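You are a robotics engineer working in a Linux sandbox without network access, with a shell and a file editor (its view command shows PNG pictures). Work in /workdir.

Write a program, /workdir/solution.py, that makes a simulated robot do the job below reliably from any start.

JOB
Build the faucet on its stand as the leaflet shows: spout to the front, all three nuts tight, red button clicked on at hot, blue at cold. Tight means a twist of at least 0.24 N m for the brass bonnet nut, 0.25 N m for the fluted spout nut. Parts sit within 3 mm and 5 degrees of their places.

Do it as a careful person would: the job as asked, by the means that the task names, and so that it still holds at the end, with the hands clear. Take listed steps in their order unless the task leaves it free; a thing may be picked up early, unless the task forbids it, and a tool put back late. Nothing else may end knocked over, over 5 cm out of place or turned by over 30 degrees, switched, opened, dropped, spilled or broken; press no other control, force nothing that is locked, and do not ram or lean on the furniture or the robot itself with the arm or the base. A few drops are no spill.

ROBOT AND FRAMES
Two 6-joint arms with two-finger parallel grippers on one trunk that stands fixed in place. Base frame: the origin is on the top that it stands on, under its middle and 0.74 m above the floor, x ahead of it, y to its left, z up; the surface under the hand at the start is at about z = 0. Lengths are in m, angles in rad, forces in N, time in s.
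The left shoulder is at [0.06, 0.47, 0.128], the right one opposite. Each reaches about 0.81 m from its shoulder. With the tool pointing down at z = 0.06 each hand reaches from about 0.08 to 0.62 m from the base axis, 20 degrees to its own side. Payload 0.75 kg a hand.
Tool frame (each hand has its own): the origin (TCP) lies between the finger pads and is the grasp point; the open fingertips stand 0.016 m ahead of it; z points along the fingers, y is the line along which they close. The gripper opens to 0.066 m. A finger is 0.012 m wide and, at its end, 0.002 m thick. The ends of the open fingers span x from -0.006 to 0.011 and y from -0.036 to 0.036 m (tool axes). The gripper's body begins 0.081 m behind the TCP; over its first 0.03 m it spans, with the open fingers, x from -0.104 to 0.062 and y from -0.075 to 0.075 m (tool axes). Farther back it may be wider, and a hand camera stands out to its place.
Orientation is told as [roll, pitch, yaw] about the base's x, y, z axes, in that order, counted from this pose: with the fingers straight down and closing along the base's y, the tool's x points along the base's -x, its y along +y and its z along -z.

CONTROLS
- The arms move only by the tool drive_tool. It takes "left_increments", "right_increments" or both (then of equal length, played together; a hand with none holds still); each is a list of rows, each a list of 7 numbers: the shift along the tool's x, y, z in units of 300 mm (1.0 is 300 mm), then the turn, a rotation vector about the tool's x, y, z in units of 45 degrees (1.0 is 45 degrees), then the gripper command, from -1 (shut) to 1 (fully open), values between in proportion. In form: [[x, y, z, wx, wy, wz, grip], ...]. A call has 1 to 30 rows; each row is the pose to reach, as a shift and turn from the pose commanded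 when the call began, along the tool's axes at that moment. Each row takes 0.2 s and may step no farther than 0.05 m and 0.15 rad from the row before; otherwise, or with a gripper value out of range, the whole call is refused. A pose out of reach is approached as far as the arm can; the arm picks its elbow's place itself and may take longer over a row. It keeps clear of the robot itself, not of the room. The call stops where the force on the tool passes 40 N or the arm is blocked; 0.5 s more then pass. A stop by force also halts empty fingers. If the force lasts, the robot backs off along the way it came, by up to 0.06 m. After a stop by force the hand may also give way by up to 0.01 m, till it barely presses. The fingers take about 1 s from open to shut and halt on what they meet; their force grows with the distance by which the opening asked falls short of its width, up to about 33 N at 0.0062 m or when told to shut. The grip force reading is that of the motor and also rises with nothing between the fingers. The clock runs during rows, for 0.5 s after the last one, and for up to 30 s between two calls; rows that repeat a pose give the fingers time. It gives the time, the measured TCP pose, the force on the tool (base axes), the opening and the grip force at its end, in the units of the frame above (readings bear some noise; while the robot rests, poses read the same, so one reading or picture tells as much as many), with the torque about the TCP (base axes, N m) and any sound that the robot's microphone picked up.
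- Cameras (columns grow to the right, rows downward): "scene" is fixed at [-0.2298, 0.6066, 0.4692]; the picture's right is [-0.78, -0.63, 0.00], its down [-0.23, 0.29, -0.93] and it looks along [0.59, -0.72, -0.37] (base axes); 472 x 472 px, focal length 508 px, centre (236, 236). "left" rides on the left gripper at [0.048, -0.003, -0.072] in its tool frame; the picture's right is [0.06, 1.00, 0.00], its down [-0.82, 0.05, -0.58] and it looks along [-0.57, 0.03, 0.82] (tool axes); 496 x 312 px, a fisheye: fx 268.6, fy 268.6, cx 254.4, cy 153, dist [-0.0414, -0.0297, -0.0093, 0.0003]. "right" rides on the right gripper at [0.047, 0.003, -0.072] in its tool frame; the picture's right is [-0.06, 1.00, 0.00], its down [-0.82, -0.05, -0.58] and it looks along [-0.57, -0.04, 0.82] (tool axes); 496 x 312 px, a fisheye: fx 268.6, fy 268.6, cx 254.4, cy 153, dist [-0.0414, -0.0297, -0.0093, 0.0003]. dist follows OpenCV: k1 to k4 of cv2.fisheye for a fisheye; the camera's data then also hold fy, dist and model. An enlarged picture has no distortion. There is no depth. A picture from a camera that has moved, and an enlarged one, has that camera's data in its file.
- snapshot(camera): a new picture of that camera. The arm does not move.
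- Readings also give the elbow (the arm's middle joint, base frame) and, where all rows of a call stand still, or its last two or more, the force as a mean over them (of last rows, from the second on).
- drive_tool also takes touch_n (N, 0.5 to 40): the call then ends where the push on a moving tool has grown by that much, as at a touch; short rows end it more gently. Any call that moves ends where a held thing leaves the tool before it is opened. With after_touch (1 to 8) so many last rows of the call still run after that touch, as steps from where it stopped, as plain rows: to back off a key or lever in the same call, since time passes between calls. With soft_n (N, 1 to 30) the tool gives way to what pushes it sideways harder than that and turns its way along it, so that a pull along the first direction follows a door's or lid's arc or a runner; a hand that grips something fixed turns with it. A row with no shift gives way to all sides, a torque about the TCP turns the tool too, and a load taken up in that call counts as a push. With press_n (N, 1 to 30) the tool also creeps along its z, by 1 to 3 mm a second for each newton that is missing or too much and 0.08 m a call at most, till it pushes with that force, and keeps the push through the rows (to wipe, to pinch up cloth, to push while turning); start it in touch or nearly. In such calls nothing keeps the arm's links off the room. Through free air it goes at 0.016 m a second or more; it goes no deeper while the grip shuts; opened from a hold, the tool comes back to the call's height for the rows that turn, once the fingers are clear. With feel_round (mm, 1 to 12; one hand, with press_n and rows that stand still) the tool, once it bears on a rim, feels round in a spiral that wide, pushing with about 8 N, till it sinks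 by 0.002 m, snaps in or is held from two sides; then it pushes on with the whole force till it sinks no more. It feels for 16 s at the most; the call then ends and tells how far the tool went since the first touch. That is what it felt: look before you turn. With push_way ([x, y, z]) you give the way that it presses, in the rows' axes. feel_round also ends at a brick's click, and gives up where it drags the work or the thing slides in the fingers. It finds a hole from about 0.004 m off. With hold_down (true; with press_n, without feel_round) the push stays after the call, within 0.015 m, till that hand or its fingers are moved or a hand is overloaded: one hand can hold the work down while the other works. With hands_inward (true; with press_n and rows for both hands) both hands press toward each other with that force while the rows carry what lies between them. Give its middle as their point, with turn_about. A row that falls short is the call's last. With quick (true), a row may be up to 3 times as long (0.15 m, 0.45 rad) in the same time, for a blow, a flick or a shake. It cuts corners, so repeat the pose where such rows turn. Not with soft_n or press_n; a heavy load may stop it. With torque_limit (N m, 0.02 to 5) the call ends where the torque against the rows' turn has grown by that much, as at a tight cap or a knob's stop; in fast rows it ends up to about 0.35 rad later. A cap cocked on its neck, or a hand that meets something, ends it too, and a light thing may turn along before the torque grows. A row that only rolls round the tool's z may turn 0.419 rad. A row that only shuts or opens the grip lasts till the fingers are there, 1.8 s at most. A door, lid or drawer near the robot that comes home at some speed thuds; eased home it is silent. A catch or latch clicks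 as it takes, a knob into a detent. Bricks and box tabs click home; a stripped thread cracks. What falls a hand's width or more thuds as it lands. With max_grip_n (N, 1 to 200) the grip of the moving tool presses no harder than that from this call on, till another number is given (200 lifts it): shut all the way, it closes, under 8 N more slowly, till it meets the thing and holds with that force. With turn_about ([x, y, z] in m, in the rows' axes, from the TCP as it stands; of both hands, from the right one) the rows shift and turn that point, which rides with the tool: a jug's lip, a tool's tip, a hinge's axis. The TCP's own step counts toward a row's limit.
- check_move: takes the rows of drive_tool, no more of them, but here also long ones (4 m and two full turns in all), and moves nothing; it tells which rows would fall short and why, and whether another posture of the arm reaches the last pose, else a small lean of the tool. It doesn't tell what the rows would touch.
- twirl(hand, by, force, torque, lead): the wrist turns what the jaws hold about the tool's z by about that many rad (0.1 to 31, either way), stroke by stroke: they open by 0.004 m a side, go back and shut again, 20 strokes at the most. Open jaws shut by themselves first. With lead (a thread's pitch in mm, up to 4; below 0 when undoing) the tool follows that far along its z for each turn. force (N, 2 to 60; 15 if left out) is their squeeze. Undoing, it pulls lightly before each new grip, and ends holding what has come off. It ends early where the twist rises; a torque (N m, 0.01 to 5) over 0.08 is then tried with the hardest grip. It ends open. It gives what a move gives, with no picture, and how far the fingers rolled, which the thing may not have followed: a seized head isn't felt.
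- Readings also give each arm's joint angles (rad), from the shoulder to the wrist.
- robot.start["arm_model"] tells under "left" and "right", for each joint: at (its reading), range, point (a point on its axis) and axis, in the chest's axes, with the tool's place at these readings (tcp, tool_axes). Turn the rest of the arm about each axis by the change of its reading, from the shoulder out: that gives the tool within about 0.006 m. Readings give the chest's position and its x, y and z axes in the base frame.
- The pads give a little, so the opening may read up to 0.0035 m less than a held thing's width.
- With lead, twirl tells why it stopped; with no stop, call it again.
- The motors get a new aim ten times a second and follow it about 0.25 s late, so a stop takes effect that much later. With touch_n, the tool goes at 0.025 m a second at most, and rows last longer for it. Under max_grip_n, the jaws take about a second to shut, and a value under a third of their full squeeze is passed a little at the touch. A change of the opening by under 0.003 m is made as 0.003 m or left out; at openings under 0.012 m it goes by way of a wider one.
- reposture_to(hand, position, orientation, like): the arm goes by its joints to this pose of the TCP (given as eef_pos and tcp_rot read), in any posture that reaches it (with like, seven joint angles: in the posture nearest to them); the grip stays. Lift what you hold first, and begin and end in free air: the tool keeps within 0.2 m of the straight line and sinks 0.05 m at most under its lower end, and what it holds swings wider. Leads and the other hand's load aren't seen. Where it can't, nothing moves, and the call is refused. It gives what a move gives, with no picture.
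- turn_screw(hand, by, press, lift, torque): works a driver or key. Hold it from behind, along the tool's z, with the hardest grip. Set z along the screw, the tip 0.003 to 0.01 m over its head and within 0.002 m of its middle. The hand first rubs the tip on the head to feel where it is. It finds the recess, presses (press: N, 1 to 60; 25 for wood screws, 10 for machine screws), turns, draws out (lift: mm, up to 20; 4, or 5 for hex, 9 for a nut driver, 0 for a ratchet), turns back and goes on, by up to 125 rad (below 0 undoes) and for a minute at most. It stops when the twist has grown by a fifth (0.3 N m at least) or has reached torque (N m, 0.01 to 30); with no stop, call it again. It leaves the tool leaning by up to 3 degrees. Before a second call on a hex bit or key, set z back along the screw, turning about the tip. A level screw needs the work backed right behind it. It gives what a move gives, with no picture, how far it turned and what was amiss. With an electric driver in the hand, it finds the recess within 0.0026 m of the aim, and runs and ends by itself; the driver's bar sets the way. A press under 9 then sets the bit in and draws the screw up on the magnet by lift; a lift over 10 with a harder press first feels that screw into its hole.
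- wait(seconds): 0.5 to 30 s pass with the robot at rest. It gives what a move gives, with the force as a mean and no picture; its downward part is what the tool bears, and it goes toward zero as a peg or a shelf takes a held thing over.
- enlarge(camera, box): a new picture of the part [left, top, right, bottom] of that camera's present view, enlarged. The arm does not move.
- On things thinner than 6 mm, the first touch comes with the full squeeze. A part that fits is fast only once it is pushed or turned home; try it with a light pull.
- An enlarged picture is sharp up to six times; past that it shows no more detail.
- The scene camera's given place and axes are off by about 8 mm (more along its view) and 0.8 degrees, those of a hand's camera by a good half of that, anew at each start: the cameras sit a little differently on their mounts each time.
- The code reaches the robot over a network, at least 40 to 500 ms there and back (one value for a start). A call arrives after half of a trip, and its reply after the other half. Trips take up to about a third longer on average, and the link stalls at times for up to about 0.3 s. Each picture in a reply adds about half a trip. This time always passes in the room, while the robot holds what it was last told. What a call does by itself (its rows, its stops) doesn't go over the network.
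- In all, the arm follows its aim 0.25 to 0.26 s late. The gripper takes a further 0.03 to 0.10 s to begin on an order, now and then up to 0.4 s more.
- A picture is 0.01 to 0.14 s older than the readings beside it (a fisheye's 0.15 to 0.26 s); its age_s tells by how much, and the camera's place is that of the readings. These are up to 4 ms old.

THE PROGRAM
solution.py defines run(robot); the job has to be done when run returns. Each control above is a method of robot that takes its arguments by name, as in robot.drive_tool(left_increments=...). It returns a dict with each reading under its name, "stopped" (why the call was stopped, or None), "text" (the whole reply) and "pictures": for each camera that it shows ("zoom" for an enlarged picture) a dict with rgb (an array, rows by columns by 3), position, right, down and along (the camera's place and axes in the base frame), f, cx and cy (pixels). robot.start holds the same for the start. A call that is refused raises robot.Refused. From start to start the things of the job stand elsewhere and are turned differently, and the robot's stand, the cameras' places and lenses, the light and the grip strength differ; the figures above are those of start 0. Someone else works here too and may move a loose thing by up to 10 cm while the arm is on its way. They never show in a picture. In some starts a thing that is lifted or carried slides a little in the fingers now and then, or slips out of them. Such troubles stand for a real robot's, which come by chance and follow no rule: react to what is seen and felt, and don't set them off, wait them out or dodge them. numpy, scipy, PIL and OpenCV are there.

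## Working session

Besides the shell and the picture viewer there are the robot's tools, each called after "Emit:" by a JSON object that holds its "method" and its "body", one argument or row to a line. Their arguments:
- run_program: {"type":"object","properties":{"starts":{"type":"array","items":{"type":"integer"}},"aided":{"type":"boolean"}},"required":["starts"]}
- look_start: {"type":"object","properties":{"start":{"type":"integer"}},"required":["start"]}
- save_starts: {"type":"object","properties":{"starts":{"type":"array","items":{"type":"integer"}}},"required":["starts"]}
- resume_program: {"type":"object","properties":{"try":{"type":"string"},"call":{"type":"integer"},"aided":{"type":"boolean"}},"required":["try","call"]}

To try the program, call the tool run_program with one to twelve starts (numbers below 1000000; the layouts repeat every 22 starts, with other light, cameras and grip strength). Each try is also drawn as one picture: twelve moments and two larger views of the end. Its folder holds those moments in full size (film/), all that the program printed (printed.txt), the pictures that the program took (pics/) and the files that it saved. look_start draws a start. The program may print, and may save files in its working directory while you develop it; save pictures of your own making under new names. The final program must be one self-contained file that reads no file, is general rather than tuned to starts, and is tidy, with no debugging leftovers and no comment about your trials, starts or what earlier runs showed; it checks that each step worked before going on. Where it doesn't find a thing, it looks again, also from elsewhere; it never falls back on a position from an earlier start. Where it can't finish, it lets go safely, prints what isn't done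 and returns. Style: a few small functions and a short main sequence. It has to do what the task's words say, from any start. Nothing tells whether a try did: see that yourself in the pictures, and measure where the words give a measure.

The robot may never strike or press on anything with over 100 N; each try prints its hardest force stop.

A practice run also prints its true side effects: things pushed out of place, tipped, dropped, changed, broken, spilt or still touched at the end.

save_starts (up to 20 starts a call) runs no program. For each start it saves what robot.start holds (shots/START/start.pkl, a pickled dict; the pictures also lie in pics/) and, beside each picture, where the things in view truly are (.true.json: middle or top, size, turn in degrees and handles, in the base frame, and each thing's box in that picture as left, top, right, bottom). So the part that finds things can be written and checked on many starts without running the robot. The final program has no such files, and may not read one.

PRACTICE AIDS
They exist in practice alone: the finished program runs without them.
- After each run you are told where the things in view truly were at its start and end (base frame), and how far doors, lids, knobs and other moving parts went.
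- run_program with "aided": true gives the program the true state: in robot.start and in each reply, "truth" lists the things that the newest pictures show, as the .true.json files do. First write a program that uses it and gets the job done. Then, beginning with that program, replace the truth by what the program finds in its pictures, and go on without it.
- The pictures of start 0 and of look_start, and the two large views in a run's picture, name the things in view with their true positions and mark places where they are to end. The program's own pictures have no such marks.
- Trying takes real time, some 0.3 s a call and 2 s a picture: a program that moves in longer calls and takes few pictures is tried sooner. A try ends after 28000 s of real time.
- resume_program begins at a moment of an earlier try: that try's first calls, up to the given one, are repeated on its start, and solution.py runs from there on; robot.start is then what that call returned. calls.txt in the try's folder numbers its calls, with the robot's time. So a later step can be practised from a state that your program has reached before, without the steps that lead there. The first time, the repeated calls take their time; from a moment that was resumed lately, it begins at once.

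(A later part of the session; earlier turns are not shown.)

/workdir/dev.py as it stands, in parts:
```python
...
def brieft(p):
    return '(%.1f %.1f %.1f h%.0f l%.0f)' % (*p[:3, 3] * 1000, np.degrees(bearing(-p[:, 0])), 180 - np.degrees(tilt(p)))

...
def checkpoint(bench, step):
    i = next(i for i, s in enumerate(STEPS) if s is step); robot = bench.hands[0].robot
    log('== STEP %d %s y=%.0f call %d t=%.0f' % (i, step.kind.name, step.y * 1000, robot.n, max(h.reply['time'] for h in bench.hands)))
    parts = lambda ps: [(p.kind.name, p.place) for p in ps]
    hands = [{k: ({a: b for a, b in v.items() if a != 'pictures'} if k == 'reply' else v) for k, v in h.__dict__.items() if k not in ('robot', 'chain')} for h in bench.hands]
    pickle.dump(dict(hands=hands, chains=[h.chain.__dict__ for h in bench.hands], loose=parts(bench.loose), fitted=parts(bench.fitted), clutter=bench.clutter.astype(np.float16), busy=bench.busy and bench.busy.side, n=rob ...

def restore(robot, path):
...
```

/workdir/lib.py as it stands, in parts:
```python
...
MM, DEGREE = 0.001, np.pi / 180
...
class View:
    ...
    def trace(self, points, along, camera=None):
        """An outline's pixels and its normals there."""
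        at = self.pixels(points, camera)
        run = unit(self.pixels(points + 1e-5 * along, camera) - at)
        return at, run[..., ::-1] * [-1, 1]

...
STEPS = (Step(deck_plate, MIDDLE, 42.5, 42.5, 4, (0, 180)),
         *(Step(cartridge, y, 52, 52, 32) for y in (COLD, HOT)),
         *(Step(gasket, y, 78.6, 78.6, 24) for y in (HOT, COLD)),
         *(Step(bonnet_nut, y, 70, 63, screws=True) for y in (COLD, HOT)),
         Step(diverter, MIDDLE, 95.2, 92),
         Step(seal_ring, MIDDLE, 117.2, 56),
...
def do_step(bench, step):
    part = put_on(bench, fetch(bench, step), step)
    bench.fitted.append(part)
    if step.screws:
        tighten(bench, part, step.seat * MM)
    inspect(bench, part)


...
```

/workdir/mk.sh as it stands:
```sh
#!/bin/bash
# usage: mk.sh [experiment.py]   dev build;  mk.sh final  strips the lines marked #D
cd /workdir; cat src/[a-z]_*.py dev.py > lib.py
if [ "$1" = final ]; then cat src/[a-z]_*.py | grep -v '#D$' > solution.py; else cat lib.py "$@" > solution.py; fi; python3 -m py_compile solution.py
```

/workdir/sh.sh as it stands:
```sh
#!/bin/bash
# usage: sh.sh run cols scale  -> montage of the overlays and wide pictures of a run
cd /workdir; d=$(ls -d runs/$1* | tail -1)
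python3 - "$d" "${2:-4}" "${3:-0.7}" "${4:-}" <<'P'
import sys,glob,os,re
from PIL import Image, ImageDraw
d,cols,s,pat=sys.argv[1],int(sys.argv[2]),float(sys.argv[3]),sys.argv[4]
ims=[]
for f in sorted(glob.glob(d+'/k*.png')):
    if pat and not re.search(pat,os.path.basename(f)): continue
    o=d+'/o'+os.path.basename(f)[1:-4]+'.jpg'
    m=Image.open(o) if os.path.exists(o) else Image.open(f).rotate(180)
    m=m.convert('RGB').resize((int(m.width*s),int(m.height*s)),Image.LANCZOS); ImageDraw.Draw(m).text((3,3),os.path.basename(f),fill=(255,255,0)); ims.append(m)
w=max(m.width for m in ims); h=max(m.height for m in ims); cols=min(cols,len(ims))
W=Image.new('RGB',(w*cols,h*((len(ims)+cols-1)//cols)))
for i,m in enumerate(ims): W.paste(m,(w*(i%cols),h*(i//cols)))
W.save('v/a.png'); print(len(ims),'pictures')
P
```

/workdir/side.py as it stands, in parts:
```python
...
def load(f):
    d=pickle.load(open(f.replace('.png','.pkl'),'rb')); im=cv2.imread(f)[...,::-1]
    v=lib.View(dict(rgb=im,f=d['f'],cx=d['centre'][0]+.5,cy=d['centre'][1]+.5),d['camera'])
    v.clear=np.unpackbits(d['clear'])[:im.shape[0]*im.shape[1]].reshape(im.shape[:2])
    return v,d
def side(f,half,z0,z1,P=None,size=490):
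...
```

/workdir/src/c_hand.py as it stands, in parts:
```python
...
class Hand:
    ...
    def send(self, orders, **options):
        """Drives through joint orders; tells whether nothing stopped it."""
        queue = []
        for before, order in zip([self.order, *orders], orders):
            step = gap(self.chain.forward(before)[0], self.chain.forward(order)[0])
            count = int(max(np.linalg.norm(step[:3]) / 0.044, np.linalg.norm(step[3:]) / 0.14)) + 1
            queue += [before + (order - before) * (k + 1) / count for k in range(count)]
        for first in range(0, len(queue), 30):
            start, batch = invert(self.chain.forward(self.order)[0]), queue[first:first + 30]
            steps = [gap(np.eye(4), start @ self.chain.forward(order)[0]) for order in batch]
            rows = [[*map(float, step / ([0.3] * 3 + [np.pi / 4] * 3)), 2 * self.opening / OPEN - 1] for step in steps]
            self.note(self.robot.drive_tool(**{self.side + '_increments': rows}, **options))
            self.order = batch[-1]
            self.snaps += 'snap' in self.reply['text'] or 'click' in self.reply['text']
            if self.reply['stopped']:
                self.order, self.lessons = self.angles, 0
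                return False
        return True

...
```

```bash
cd /workdir && ./lg 046_start0 200 | grep -v found; ./lg 046_start2 200 | grep -v found
```

```text
/workdir/runs/046_start0
 locate 1 0.96 [20.4 4.8 3.4 -0.5 2. 0.3]
 locate 1 0.88 [2. -6.9 -0.8 0.5 -0.1 -0. ]
 tips 0.95 [-1.2 0.6 -0.3 -0. 0. 0.5]
 tips 0.81 [-1.2 0.4 -0.3 -0. 0. 0.5]
 locate 1 0.87 [-17. -2.6 4.7 1.6 -3.7 -0.5]
 locate 1 0.84 [0.7 3.3 0.5 -0.4 -0.1 -0. ]
 tips 1.00 [-1.6 -0.1 -2. 0.1 0. -0.6]
 tips 0.98 [-1.5 -0.1 -2. 0.1 0. -0.6]
== STEP 0 deck plate y=0 call 61 t=106
 plan deck plate right 3.5 (120.0 1.9 29.5 h90 l0) -> (0.0 1.9 60.0 h90 l0)
 pre deck plate k015 (119.9 0.2 12.0 y0 t0.4) moved [-0.1 0.2 0. 0.4 0. 0. ] c 0.65 TRUE d[0.1 -0.2 -0. ] z12 y0 t0
 grasp miss [0. -0. 0.8 0.1 -0. 0.1] shut [0.5 -0.3 -0.5] w 55.4 f 32.8
 held deck plate k016 (0.2 -2.0 118.4 y0 t1.7) moved [-0.1 -0.9 1.3 -0.6 0.3 0. ] c 0.50 TRUE d[0.7 0.8 -1.4] z114 y0 t1
 over [0.4 -0.3 3.5 -0.2 -0.2 -0.3]
 sink 0 124.1/2 121.2/2 120.4/3 (-0.0 -0.1 120.4 y0 t0.2) [1.5 1.8]
 wiggle 1.2 (-0.8 -1.1 114.8 y0 t0.7)
 sink 4 110.7/2 107.7/2 106.1/2 .. 51.5/3 48.4/3 45.2/3 43.2/4 43.1/14 (-0.1 -0.5 43.1 y-0 t0.1) [1.9 5.1]
 set deck plate k017 (-0.2 -0.2 56.2 y-0 t0.4) moved [-0.2 -0.2 13.7 -0.1 -0.4 -0. ] c 0.45 TRUE d[0.3 1.2 -14.2] z42 y0 t0
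== STEP 1 cartridge y=-102 call 108 t=185
 plan cartridge right 0.0 (-42.7 -194.7 56.5 h45 l0) -> (1.0 -100.0 96.5 h60 l0)
 pre cartridge k018 (-42.8 -195.6 12.0 y0 t0.1) moved [1.2 0.4 -0. 0.1 0. 0. ] c 0.39 TRUE d[-0.3 0.6 0. ] z12 y0 t0
 grasp miss [0.5 1.3 1.8 0.4 -0.3 0. ] shut [-0. 1.1 0.7] w 6.4 f 33.4
 held cartridge k019 (0.5 -100.1 81.9 y15 t2.2) moved [0.9 1.1 -0.6 1.7 -1.1 0. ] c 0.36 TRUE d[0.3 0.2 0.2] z82 y15 t0
 over [0.3 -0.2 -0.9 -0. -0.2 0.3]
 sink 0 74.1/4 71.5/5 70.7/12 (0.2 -101.2 70.7 y15 t0.1) [1.3 1.9]
 wiggle 1.2 (0.3 -101.1 70.2 y15 t0.1)
 sink 32 70.1/11 69.2/11 66.4/13 .. 55.3/21 51.4/26 50.6/29 50.1/29 48.6/39 (-0.2 -101.5 48.6 y15 t0.1) [3.1 3.1]
 sink 32 (-0.2 -101.5 48.6 y15 t0.1) [3.1 3.1]
 set cartridge k020 (0.8 -101.2 54.5 y15 t1.6) moved [0.8 0.4 2.5 -1.2 1. -0. ] c 0.40 TRUE d[-1.4 -0.6 2.5] z57 y15 t0
== STEP 2 cartridge y=102 call 144 t=232
 plan cartridge left 0.0 (-43.0 192.4 56.5 h-60 l0) -> (0.9 100.0 96.5 h-60 l0)
 pre cartridge k021 (-43.1 195.4 12.0 y-0 t0.1) moved [0.9 1.4 -0. 0.1 0. -0. ] c 0.42 TRUE d[0.1 -0.3 0. ] z12 y0 t0
 grasp miss [0.4 -1.5 0.8 -0.3 -0.2 0. ] shut [0.3 -0.9 -0.5] w 6.4 f 33.0
 held cartridge k022 (0.2 100.2 82.2 y0 t2.0) moved [0.7 -1. -0.7 -1.6 -1.1 0. ] c 0.37 TRUE d[0.5 -0.1 -0.2] z82 y0 t0
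 over [0.7 -0.7 -0.5 -0. -0.1 0. ]
 sink 0 73.6/3 70.8/-1 70.8/11 (0.6 101.8 70.8 y-0 t0.1) [1.8 -3.5]
 wiggle 1.2 (0.6 101.3 70.2 y0 t0.2)
 sink 32 70.2/8 68.9/13 66.4/14 .. 53.2/20 51.7/24 50.6/29 49.7/32 49.7/39 (0.9 100.6 49.7 y-0 t0.2) [3.6 -5.9]
 sink 32 (0.9 100.6 49.7 y-0 t0.2) [3.6 -5.9]
 set cartridge k023 (0.6 101.2 49.4 y-0 t2.8) moved [0.6 -0.4 -2.6 2.5 1.3 -0. ] c 0.42 TRUE d[-0.5 1.3 2.6] z52 y0 t2
== STEP 3 gasket y=102 call 184 t=286
 plan gasket left 0.0 (-43.0 250.4 34.4 h-60 l0) -> (0.9 100.0 92.6 h-60 l0)
 pre gasket k024 (-43.0 252.2 20.4 y0 t0.1) moved [1. 0.2 0. -0.1 -0.1 0. ] c 0.43 TRUE d[-0. -0.2 0.3] z20 y0 t0
 grasp miss [1. -1.3 0.3 -0. 0. 0.2] shut [0.4 -0.3 -0.7] w 23.0 f 33.2
 held gasket k025 (-0.5 101.5 129.5 y0 t0.2) moved [-0.2 0.4 0.1 0.1 0.1 0. ] c 0.27 TRUE d[0.5 -0.5 -0.8] z129 y0 t0
 over [-0.1 -0.5 3.2 0.1 -0.1 -0. ]
 sink 0 123.6/0 119.6/10 119.2/10 (0.9 100.6 119.2 y-0 t0.6) [2.8 -4.9]
 wiggle 1.2 (0.2 101.6 115.7 y0 t0.1)
 #219 drive_tool: stopped in row 2 (left hand): the force on the tool passed its limit at 40 N (the readings are from after the stop); the commanded pose is now the measured one
 sink 24 112.4/10 108.3/9 104.0/9 .. 82.1/14 81.3/19 81.2/17 81.0/28 80.9/27 (0.5 101.1 81.1 y-0 t0.5) [2. -5.8]
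 wiggle 2.2 (0.6 101.2 81.2 y0 t0.3)
 sink 24 81.2/16 81.1/18 81.0/22 81.0/23 80.9/21 80.8/32 80.5/34 (0.6 101.3 80.5 y-0 t0.5) [-3.7 5.6]
 #234 drive_tool: stopped in row 2 (left hand): the force on the tool passed its limit at 40 N (the readings are from after the stop); the commanded pose is now the measured one
 sink 24 80.8/10 80.8/14 80.8/23 80.7/22 80.6/32 80.6/33 (0.7 101.3 81.0 y-0 t0.5) [2.9 -6.6]
 set gasket k026 (0.6 101.2 80.3 y-0 t0.5) moved [0.6 -0.4 1.7 -0.2 -0.4 0. ] c 0.31 TRUE d[0.4 -0.2 1.4] z77 y6 t14
== STEP 4 gasket y=-102 call 241 t=356
 plan gasket right 1.3 (-42.1 -252.0 34.4 h-0 l0) -> (0.9 -100.0 92.6 h60 l0)
 pre gasket k027 (-42.9 -252.5 20.4 y0 t0.1) moved [1.1 -0.5 0. 0.1 -0.1 0. ] c 0.35 TRUE d[-0.1 0.5 0.3] z20 y0 t0
/workdir/runs/046_start2
 locate 1 0.95 [-0.4 -4.1 2.2 0.5 0.7 -0.1]
 locate 1 0.88 [0.6 3. 0. 0.4 -0. 0. ]
 tips 0.72 [0.1 -0.7 -0.4 -0. -0. -1.2]
 tips 0.94 [-1. 0.1 -0.3 -0. -0. 0.1]
 tips 0.78 [-1. 0. -0.7 -0. -0. 0.1]
 locate 1 0.88 [-1.6 0.6 -13.2 2.1 -2.1 -1.4]
 locate 1 0.93 [-1. -3.1 -0.2 0.2 0.1 -0. ]
 locate 1 0.85 [-2.4 -0.6 -0.7 -0.2 -0.2 0.1]
 locate 1 0.85 [3.1 -0.2 -0.8 0.1 0. 0.2]
 tips 0.38 [2.6 -1.8 -4.1 0. -0. -0. ]
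 tips 1.00 [-1. 0.2 1.4 0. -0. -0.3]
 tips 0.89 [-1. 0.2 1.1 0. -0. -0.2]
== STEP 0 deck plate y=0 call 67 t=131
 plan deck plate right 10.2 (120.0 -1.7 31.0 h90 l17) -> (0.0 -1.7 61.5 h90 l17)
 pre deck plate k015 (120.1 0.2 12.0 y-0 t0.4) moved [0.1 0.2 0. 0.4 0. -0. ] c 0.36 TRUE d[-0.1 -0.2 -0. ] z12 y0 t0
 grasp miss [0.3 1. 0.3 -0.2 0.1 0.1] shut [0.1 1.2 -0.2] w 55.5 f 29.8
 held deck plate k016 (2.0 -1.9 120.2 y0 t1.5) moved [-0.1 -1. 0.9 -0.6 0.4 0.1] c 0.03 TRUE d[-0.1 0.7 -1.2] z116 y0 t1
 over [-1.4 0.3 0.5 -0. 0. 0.2]
 sink 0 121.5/2 119.7/3 118.6/1 (-1.3 -0.3 118.6 y0 t0.2) [-2.7 -2.1]
 wiggle 1.2 (-0.9 -1.9 112.5 y-0 t1.0)
 sink 4 107.3/2 103.4/3 102.0/3 .. 50.6/4 48.0/3 45.5/2 43.1/6 43.0/11 (-0.3 -0.8 43.0 y-0 t0.2) [3.2 3.4]
 set deck plate k017 (-0.3 0.3 54.0 y-1 t0.3) moved [-0.3 0.3 11.5 0.3 0.2 -0.3] c 0.50 TRUE d[0.2 -0.3 -12. ] z42 y0 t0
== STEP 1 cartridge y=-102 call 117 t=223
 plan cartridge right 0.0 (-40.4 -195.0 56.5 h30 l0) -> (1.3 -100.3 96.5 h45 l0)
 pre cartridge k018 (-42.6 -195.4 12.0 y-0 t0.0) moved [-0.6 0.6 -0. -0. 0. -0. ] c 0.38 TRUE d[-0.5 0.4 0. ] z12 y0 t0
```

```bash
cd /workdir && sed -n '133,145p;243,252p' runs/046_start0/calls.txt | cut -c1-260; tail -7 runs/046_start2/calls.txt | cut -c1-260; ./sh.sh 046_start0 5 0.6 'pre|held|set'
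```

```text
133 220.1 s drive_tool
134 221.1 s drive_tool
135 222.1 s drive_tool
136 223.1 s drive_tool
137 224.2 s drive_tool
138 225.9 s drive_tool
139 226.9 s drive_tool
140 227.9 s drive_tool
141 229.8 s drive_tool
142 231.8 s drive_tool
143 231.9 s enlarge
144 232.2 s enlarge
145 236.1 s drive_tool
243 365.1 s drive_tool
244 365.2 s enlarge
245 365.4 s enlarge
246 366.7 s drive_tool
247 367.7 s drive_tool
248 370.1 s drive_tool
249 372.0 s drive_tool
118 227.4 s drive_tool
119 227.7 s enlarge
120 228.1 s enlarge
121 229.9 s drive_tool
122 231.1 s drive_tool
123 232.5 s drive_tool
124 236.4 s drive_tool
13 pictures
```

View /workdir/v/a.png

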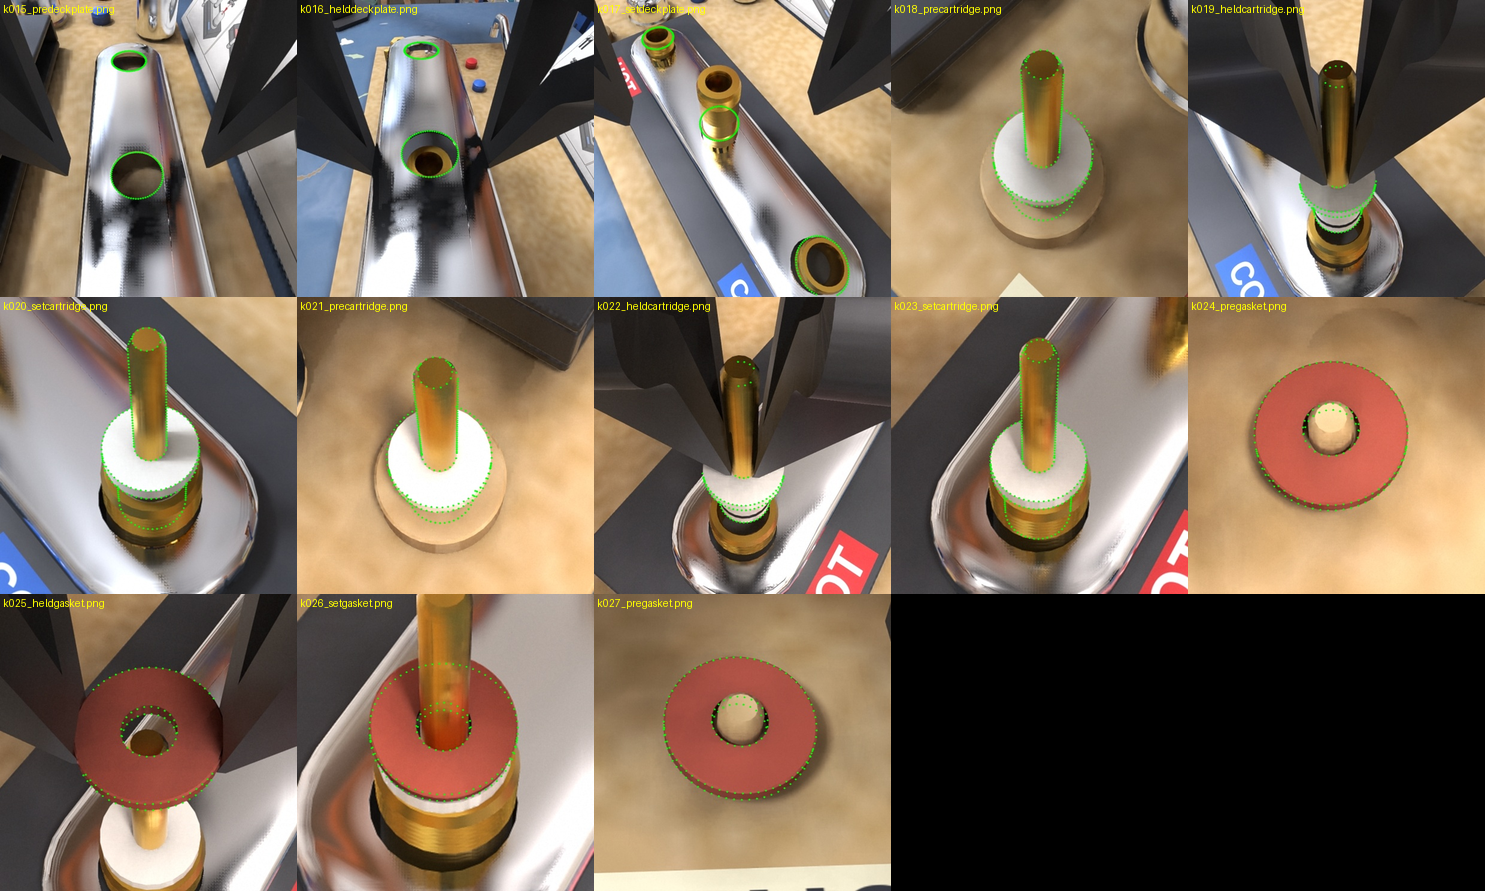

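```bash
cd /workdir && python3 - <<'P'
def sub(f, a, b, n=1):
    s=open(f).read(); assert s.count(a)>=1, (f,a); open(f,'w').write(s.replace(a,b) if n==0 else s.replace(a,b,n))
sub('src/c_hand.py',"""            self.order = batch[-1]
""","""            trace_call(self, batch)  #D
            self.order = batch[-1]
""")
P
cat >> dev.py <<'E'

_TRACE = open('trace.log', 'w') if __name__ != 'lib' else None
_RAW = open('raw.pkl', 'wb') if __name__ != 'lib' else None
def trace_call(h, batch):
    t = h.tool
    print('#%d %s rows %d' % (h.robot.n, h.side[0], len(batch)), brieft(t), 'F', h.force.round(0), 'w %.1f/%.1f' % (h.width / MM, h.opening / MM), 'lag', ((batch[-1] - h.angles) * 1000).round(0), 'bias', (h.bias * 1000).round(0), 'dq', ((h.angles - getattr(h, '_q', h.angles)) * 1000).round(0), file=_TRACE, flush=True)
    pickle.dump(dict(n=h.robot.n, side=h.side, before=getattr(h, '_q', h.angles), order0=h.order, batch=np.array(batch), angles=h.angles, force=h.force, bias=h.bias, load=h.load and h.load.kind.name, stopped=h.reply['stopped']), _RAW); _RAW.flush()
    h._q = h.angles

def resume(path, first, last):
    def run(robot):
        bench = restore(robot, '/workdir/runs/%s/cp%02d.pkl' % (path, first))
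        for step in STEPS[first:last + 1]:
            checkpoint(bench, step); do_step(bench, step)
    return run
E
cat > tr <<'E'
#!/bin/bash
# tr RUN from to
d=$(ls -d /workdir/runs/$1* | tail -1); awk -v a=$2 -v b=$3 '{n=substr($1,2)+0; if(n>=a&&n<=b)print}' $d/trace.log | sed 's/\. / /g; s/\.\]/]/g; s/  */ /g; s/\[ /[/g'
E
chmod +x tr; echo "run = resume('046_start0', 1, 1)" > r.py; ./mk.sh r.py
```

```text
(no output)
```

Emit:
{"method": "resume_program", "body": {
  "try": "046_start0",
  "call": 108,
  "aided": true
}}

```text
start 0: the program ran to its end; ended at 236 s after 40 calls; force stops 0; side effects: none; picture: runs/047_start0/film.png
truly, at the start (base frame, m): chrome deck plate middle [0.409, -0.08, 0.019], turned -90.0 degrees; valve cartridge middle [0.246, 0.115, 0.047], turned -90.0 degrees; fiber gasket middle [0.246, 0.172, 0.022], turned -90.0 degrees; chrome dome middle [0.316, 0.128, 0.031], turned -90.0 degrees; cross handle middle [0.329, 0.218, 0.022], turned -90.0 degrees; spout seal ring middle [0.44, -0.325, 0.022], turned -90.0 degrees; valve cartridge middle [0.246, -0.275, 0.047], turned -90.0 degrees; fiber gasket middle [0.246, -0.332, 0.022], turned -90.0 degrees; chrome dome middle [0.316, -0.288, 0.031], turned -90.0 degrees; cross handle middle [0.329, -0.378, 0.022], turned -90.0 degrees; spout seal ring middle [0.44, -0.395, 0.022], turned -90.0 degrees; swing spout middle [0.439, 0.169, 0.045], turned -180.0 degrees; spray diverter middle [0.384, -0.33, 0.03], turned -90.0 degrees; brass bonnet nut middle [0.252, 0.246, 0.023], turned -22.0 degrees; red index button middle [0.382, 0.185, 0.019], turned -90.0 degrees; brass bonnet nut middle [0.252, -0.395, 0.023], turned -90.0 degrees
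truly, at the end (base frame, m): chrome deck plate middle [0.289, -0.079, 0.049], turned -90.0 degrees; valve cartridge middle [0.246, 0.115, 0.047], turned -90.0 degrees; fiber gasket middle [0.246, 0.172, 0.022], turned -90.0 degrees; chrome dome middle [0.316, 0.128, 0.031], turned -90.0 degrees; cross handle middle [0.329, 0.218, 0.022], turned -90.0 degrees; spout seal ring middle [0.44, -0.325, 0.022], turned -90.0 degrees; valve cartridge middle [0.289, -0.182, 0.087], turned -75.0 degrees; fiber gasket middle [0.246, -0.332, 0.022], turned -90.0 degrees; chrome dome middle [0.316, -0.288, 0.031], turned -90.0 degrees; cross handle middle [0.329, -0.378, 0.022], turned -90.0 degrees; spout seal ring middle [0.44, -0.395, 0.022], turned -90.0 degrees; swing spout middle [0.439, 0.169, 0.045], turned -180.0 degrees; spray diverter middle [0.384, -0.33, 0.03], turned -90.0 degrees; brass bonnet nut middle [0.252, 0.246, 0.023], turned -22.0 degrees; red index button middle [0.382, 0.185, 0.019], turned -90.0 degrees; brass bonnet nut middle [0.252, -0.395, 0.023], turned -90.0 degrees
```

```bash
cd /workdir && ./lg 047 200; ./tr 047 0 999; head -c 600 runs/047_start0/calls.txt; sed -n '108,146p' runs/046_start0/calls.txt | awk '{printf "%s:%s ", $1, $2}'
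```

```text
/workdir/runs/047_start0
== STEP 1 cartridge y=-102 call 108 t=185
 plan cartridge right 0.0 (-42.7 -194.7 56.5 h45 l0) -> (1.0 -100.0 96.5 h60 l0)
 pre cartridge k001 (-42.7 -195.5 12.0 y0 t0.1) moved [1.3 0.5 -0. 0.1 0. 0. ] c 0.38 TRUE d[-0.3 0.5 0. ] z12 y0 t0
 grasp miss [0.1 1. 1.8 0.3 -0.2 0.2] shut [-0.1 0.7 1.5] w 6.7 f 32.3
 held cartridge k002 (0.3 -100.8 81.7 y15 t1.8) moved [0.7 0.6 -0.5 1.6 -1.1 -0. ] c 0.34 TRUE d[-0.7 -0.3 0.4] z82 y15 t0
 over [0.1 1. -0.6 -0.1 -0.1 0.1]
 sink 0 74.9/4 72.3/4 70.8/11 (0.2 -101.5 70.8 y15 t0.2) [2.8 2.9]
 wiggle 1.2 (0.6 -101.6 70.3 y15 t0.1)
 sink 32 69.8/10 69.0/12 65.8/16 .. 51.7/23 51.3/28 50.1/29 49.2/30 48.2/36 (0.4 -101.5 48.2 y15 t0.2) [2.7 3.1]
 sink 32 (0.4 -101.5 48.2 y15 t0.2) [2.7 3.1]
 set cartridge k003 (0.6 -101.7 49.3 y15 t1.9) moved [0.6 -0.1 -2.7 -1.3 1.4 -0. ] c 0.41 TRUE d[-1.4 -1.1 2.7] z52 y15 t1
#109 r rows 11 (-43.5 -195.4 107.7 h45 l0) F [3 3 0] w 66.0/66.0 lag [-4 8 -1 1 2 -3] bias [-1 -4 -1 3 -1 -3] dq [0 0 0 0 0 0]
#112 r rows 1 (-43.2 -195.6 107.5 h45 l0) F [0 0 0] w 23.7/24.0 lag [-4 8 -2 1 3 -5] bias [-1 -5 -4 3 3 -2] dq [0 -0 1 -0 -1 2]
#113 r rows 2 (-43.2 -195.7 107.5 h45 l0) F [0 -1 -1] w 23.7/24.0 lag [-4 7 -1 1 1 -3] bias [-1 -5 -4 3 3 -2] dq [-0 1 -1 0 2 -2]
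#114 r rows 4 (-41.6 -194.3 105.6 h45 l0) F [-1 0 5] w 23.7/24.0 lag [-2 13 3 3 -2 2] bias [-1 -5 -4 3 3 -2] dq [-4 5 2 4 -14 0]
#115 r rows 15 (-41.2 -193.2 58.3 h45 l0) F [1 1 5] w 23.7/24.0 lag [2 16 4 -2 -1 2] bias [-0 -2 -4 2 1 -1] dq [2 91 89 -1 -183 -3]
#116 r rows 1 (-41.4 -193.4 58.0 h45 l0) F [0 -0 4] w 6.7/0.0 lag [2 15 4 -2 -2 2] bias [-0 2 -4 1 1 0] dq [0 1 0 -0 1 0]
#117 r rows 2 (-41.4 -193.5 58.0 h45 l0) F [0 -0 6] w 6.7/0.0 lag [2 15 4 -2 -2 2] bias [-0 2 -4 1 1 0] dq [-0 -0 0 0 -0 -0]
#118 r rows 10 (-41.6 -193.0 98.9 h45 l0) F [1 0 -8] w 6.4/0.0 lag [1 -13 -7 -3 0 6] bias [-0 2 -4 1 1 0] dq [-1 -78 -77 4 156 -2]
#119 r rows 10 (1.0 -99.5 127.5 h60 l0) F [2 2 4] w 6.4/0.0 lag [3 12 3 -2 -2 -1] bias [-0 2 -4 1 1 0] dq [89 274 -420 -4 148 -173]
#122 r rows 4 (1.5 -97.9 123.9 h60 l2) F [-6 -7 -3] w 6.4/0.0 lag [0 10 -9 1 5 2] bias [-0 1 -4 1 1 1] dq [4 29 -22 -6 25 6]
#123 r rows 2 (1.8 -98.2 121.3 h60 l2) F [0 1 4] w 6.4/0.0 lag [-0 10 7 -1 -3 3] bias [-1 0 -4 2 2 -0] dq [-4 3 5 5 -7 -5]
#124 r rows 2 (1.7 -99.0 118.7 h60 l2) F [1 0 4] w 6.4/0.0 lag [1 12 4 -1 -2 4] bias [-1 0 -4 2 2 -0] dq [-1 1 8 -0 -9 -1]
#125 r rows 2 (1.6 -98.9 117.2 h60 l2) F [3 3 11] w 6.4/0.0 lag [1 14 5 -1 -4 4] bias [-1 0 -4 2 2 -0] dq [0 0 4 0 -7 0]
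#126 r rows 14 (1.9 -99.0 116.7 h60 l2) F [6 10 5] w 6.4/0.0 lag [-3 -11 8 -0 -1 -2] bias [-1 0 -4 2 2 -0] dq [1 1 -0 -3 -1 2]
#127 r rows 2 (2.1 -98.9 116.2 h60 l1) F [2 1 10] w 6.4/0.0 lag [-1 16 6 4 -4 0] bias [-1 0 -4 2 2 -0] dq [1 -1 3 -2 -5 1]
#128 r rows 2 (1.9 -98.7 115.4 h60 l1) F [0 0 12] w 6.4/0.0 lag [-2 24 8 4 -2 -0] bias [-1 0 -4 2 2 -0] dq [1 0 2 0 -4 1]
#129 r rows 2 (1.8 -99.0 112.2 h60 l1) F [2 4 16] w 6.4/0.0 lag [-1 29 7 3 5 1] bias [-1 0 -4 2 2 -0] dq [-1 4 7 1 -9 -1]
#130 r rows 2 (1.8 -99.0 111.7 h60 l1) F [2 3 19] w 6.4/0.0 lag [-1 33 11 3 -3 1] bias [-1 0 -4 2 2 -0] dq [-0 -0 2 0 -3 -0]
#131 r rows 2 (1.9 -98.7 109.0 h60 l2) F [0 -1 18] w 6.4/0.0 lag [1 34 15 -0 -0 3] bias [-1 0 -4 2 2 -0] dq [-2 6 1 4 -4 -3]
#132 r rows 2 (1.7 -98.8 107.4 h60 l2) F [2 3 19] w 6.4/0.0 lag [0 35 17 0 -6 3] bias [-1 0 -4 2 2 -0] dq [0 3 2 -0 -3 1]
#133 r rows 2 (1.9 -99.0 105.9 h60 l2) F [1 2 21] w 6.4/0.0 lag [1 35 17 0 -6 3] bias [-1 0 -4 2 2 -0] dq [-1 2 3 -0 -5 -1]
#134 r rows 2 (1.7 -98.9 104.2 h60 l2) F [2 3 20] w 6.4/0.0 lag [0 35 17 0 -5 3] bias [-1 0 -4 2 2 -0] dq [1 2 3 -0 -5 1]
#135 r rows 2 (1.9 -98.9 102.1 h60 l2) F [2 2 20] w 6.4/0.0 lag [1 34 17 1 -5 3] bias [-1 0 -4 2 2 -0] dq [-0 4 3 -0 -5 -0]
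#136 r rows 2 (2.0 -98.8 100.2 h60 l2) F [2 2 21] w 6.4/0.0 lag [1 34 18 1 -6 3] bias [-1 0 -4 2 2 -0] dq [-0 3 3 -0 -6 0]
#137 r rows 2 (1.7 -98.8 98.1 h60 l2) F [2 2 23] w 6.4/0.0 lag [0 34 17 1 -5 2] bias [-1 0 -4 2 2 -0] dq [1 2 5 -0 -7 1]
#138 r rows 2 (1.7 -98.8 97.7 h60 l2) F [4 5 28] w 6.7/0.0 lag [0 37 19 1 -10 2] bias [-1 0 -4 2 2 -0] dq [-0 -0 2 0 -2 -0]
#139 r rows 2 (2.1 -98.6 96.5 h60 l1) F [2 3 29] w 6.7/0.0 lag [1 44 20 0 -3 3] bias [-1 0 -4 2 2 -0] dq [-1 0 4 1 -8 -1]
#140 r rows 2 (2.1 -98.9 95.7 h60 l1) F [2 3 30] w 6.7/0.0 lag [2 54 21 -0 -1 4] bias [-1 0 -4 2 2 -0] dq [-1 -1 4 0 -5 -2]
#141 r rows 2 (1.8 -99.0 94.6 h60 l1) F [3 3 36] w 6.7/0.0 lag [1 61 24 0 -3 3] bias [-1 0 -4 2 2 -0] dq [1 2 1 -0 -1 2]
#142 r rows 3 (1.9 -99.2 95.0 h60 l1) F [0 2 -3] w 6.7/0.0 lag [-1 -4 -4 2 1 0] bias [-1 0 -4 2 2 -0] dq [-1 -1 -0 0 1 -1]
#143 r rows 1 (1.9 -98.9 95.1 h60 l1) F [0 1 -1] w 21.6/22.0 lag [-1 -5 -2 1 0 1] bias [-1 0 -4 2 2 -0] dq [-0 1 -1 1 1 -1]
#144 r rows 2 (2.0 -98.9 95.2 h60 l1) F [0 3 -0] w 21.6/22.0 lag [-1 -4 -3 2 1 0] bias [-1 0 -4 2 2 -0] dq [0 -1 1 -1 -1 1]
#145 r rows 7 (1.9 -98.8 116.0 h60 l2) F [0 -0 -7] w 21.6/22.0 lag [-1 -22 -6 2 -1 1] bias [-1 0 -4 2 2 -0] dq [0 -24 -43 -0 69 -1]
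#146 r rows 7 (-24.2 -133.4 171.5 h53 l0) F [6 9 1] w 66.0/66.0 lag [-1 -14 4 -0 5 4] bias [-1 0 -4 2 2 -0] dq [0 -208 60 -3 116 134]
1 3.2 s drive_tool
2 4.7 s drive_tool
3 4.8 s enlarge
4 8.1 s drive_tool
5 8.2 s enlarge
6 11.2 s drive_tool
7 11.3 s enlarge
8 14.9 s drive_tool
9 15.0 s enlarge
10 19.8 s drive_tool
11 19.9 s enlarge
12 22.8 s drive_tool
13 22.9 s enlarge
14 23.1 s enlarge
15 26.9 s drive_tool
16 27.0 s enlarge
17 27.2 s enlarge
18 32.0 s drive_tool
19 35.2 s drive_tool
20 35.4 s enlarge
21 38.5 s drive_tool
22 38.6 s enlarge
23 42.2 s drive_tool
24 42.3 s enlarge
25 47.1 s drive_tool
26 47.2 s enlarge
27 50.0 s drive_tool
28 50.1 s enlarge
29 50.3 s enlarge
30 54.0 s drive_tool
31 54.1 s enlarge
32 54.3 s e108:185.8 109:188.9 110:189.0 111:189.2 112:190.8 113:191.8 114:193.2 115:196.8 116:198.1 117:199.1 118:201.7 119:204.4 120:204.5 121:204.7 122:206.2 123:207.3 124:208.3 125:209.3 126:212.8 127:213.8 128:214.9 129:215.9 130:216.9 131:218.0 132:219.0 133:220.1 134:221.1 135:222.1 136:223.1 137:224.2 138:225.9 139:226.9 140:227.9 141:229.8 142:231.8 143:231.9 144:232.2 145:236.1 146:239.6 
```

```bash
cd /workdir && ./sh.sh 046_start2 4 0.75 'pre|held|set'
```

```text
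4 pictures
```

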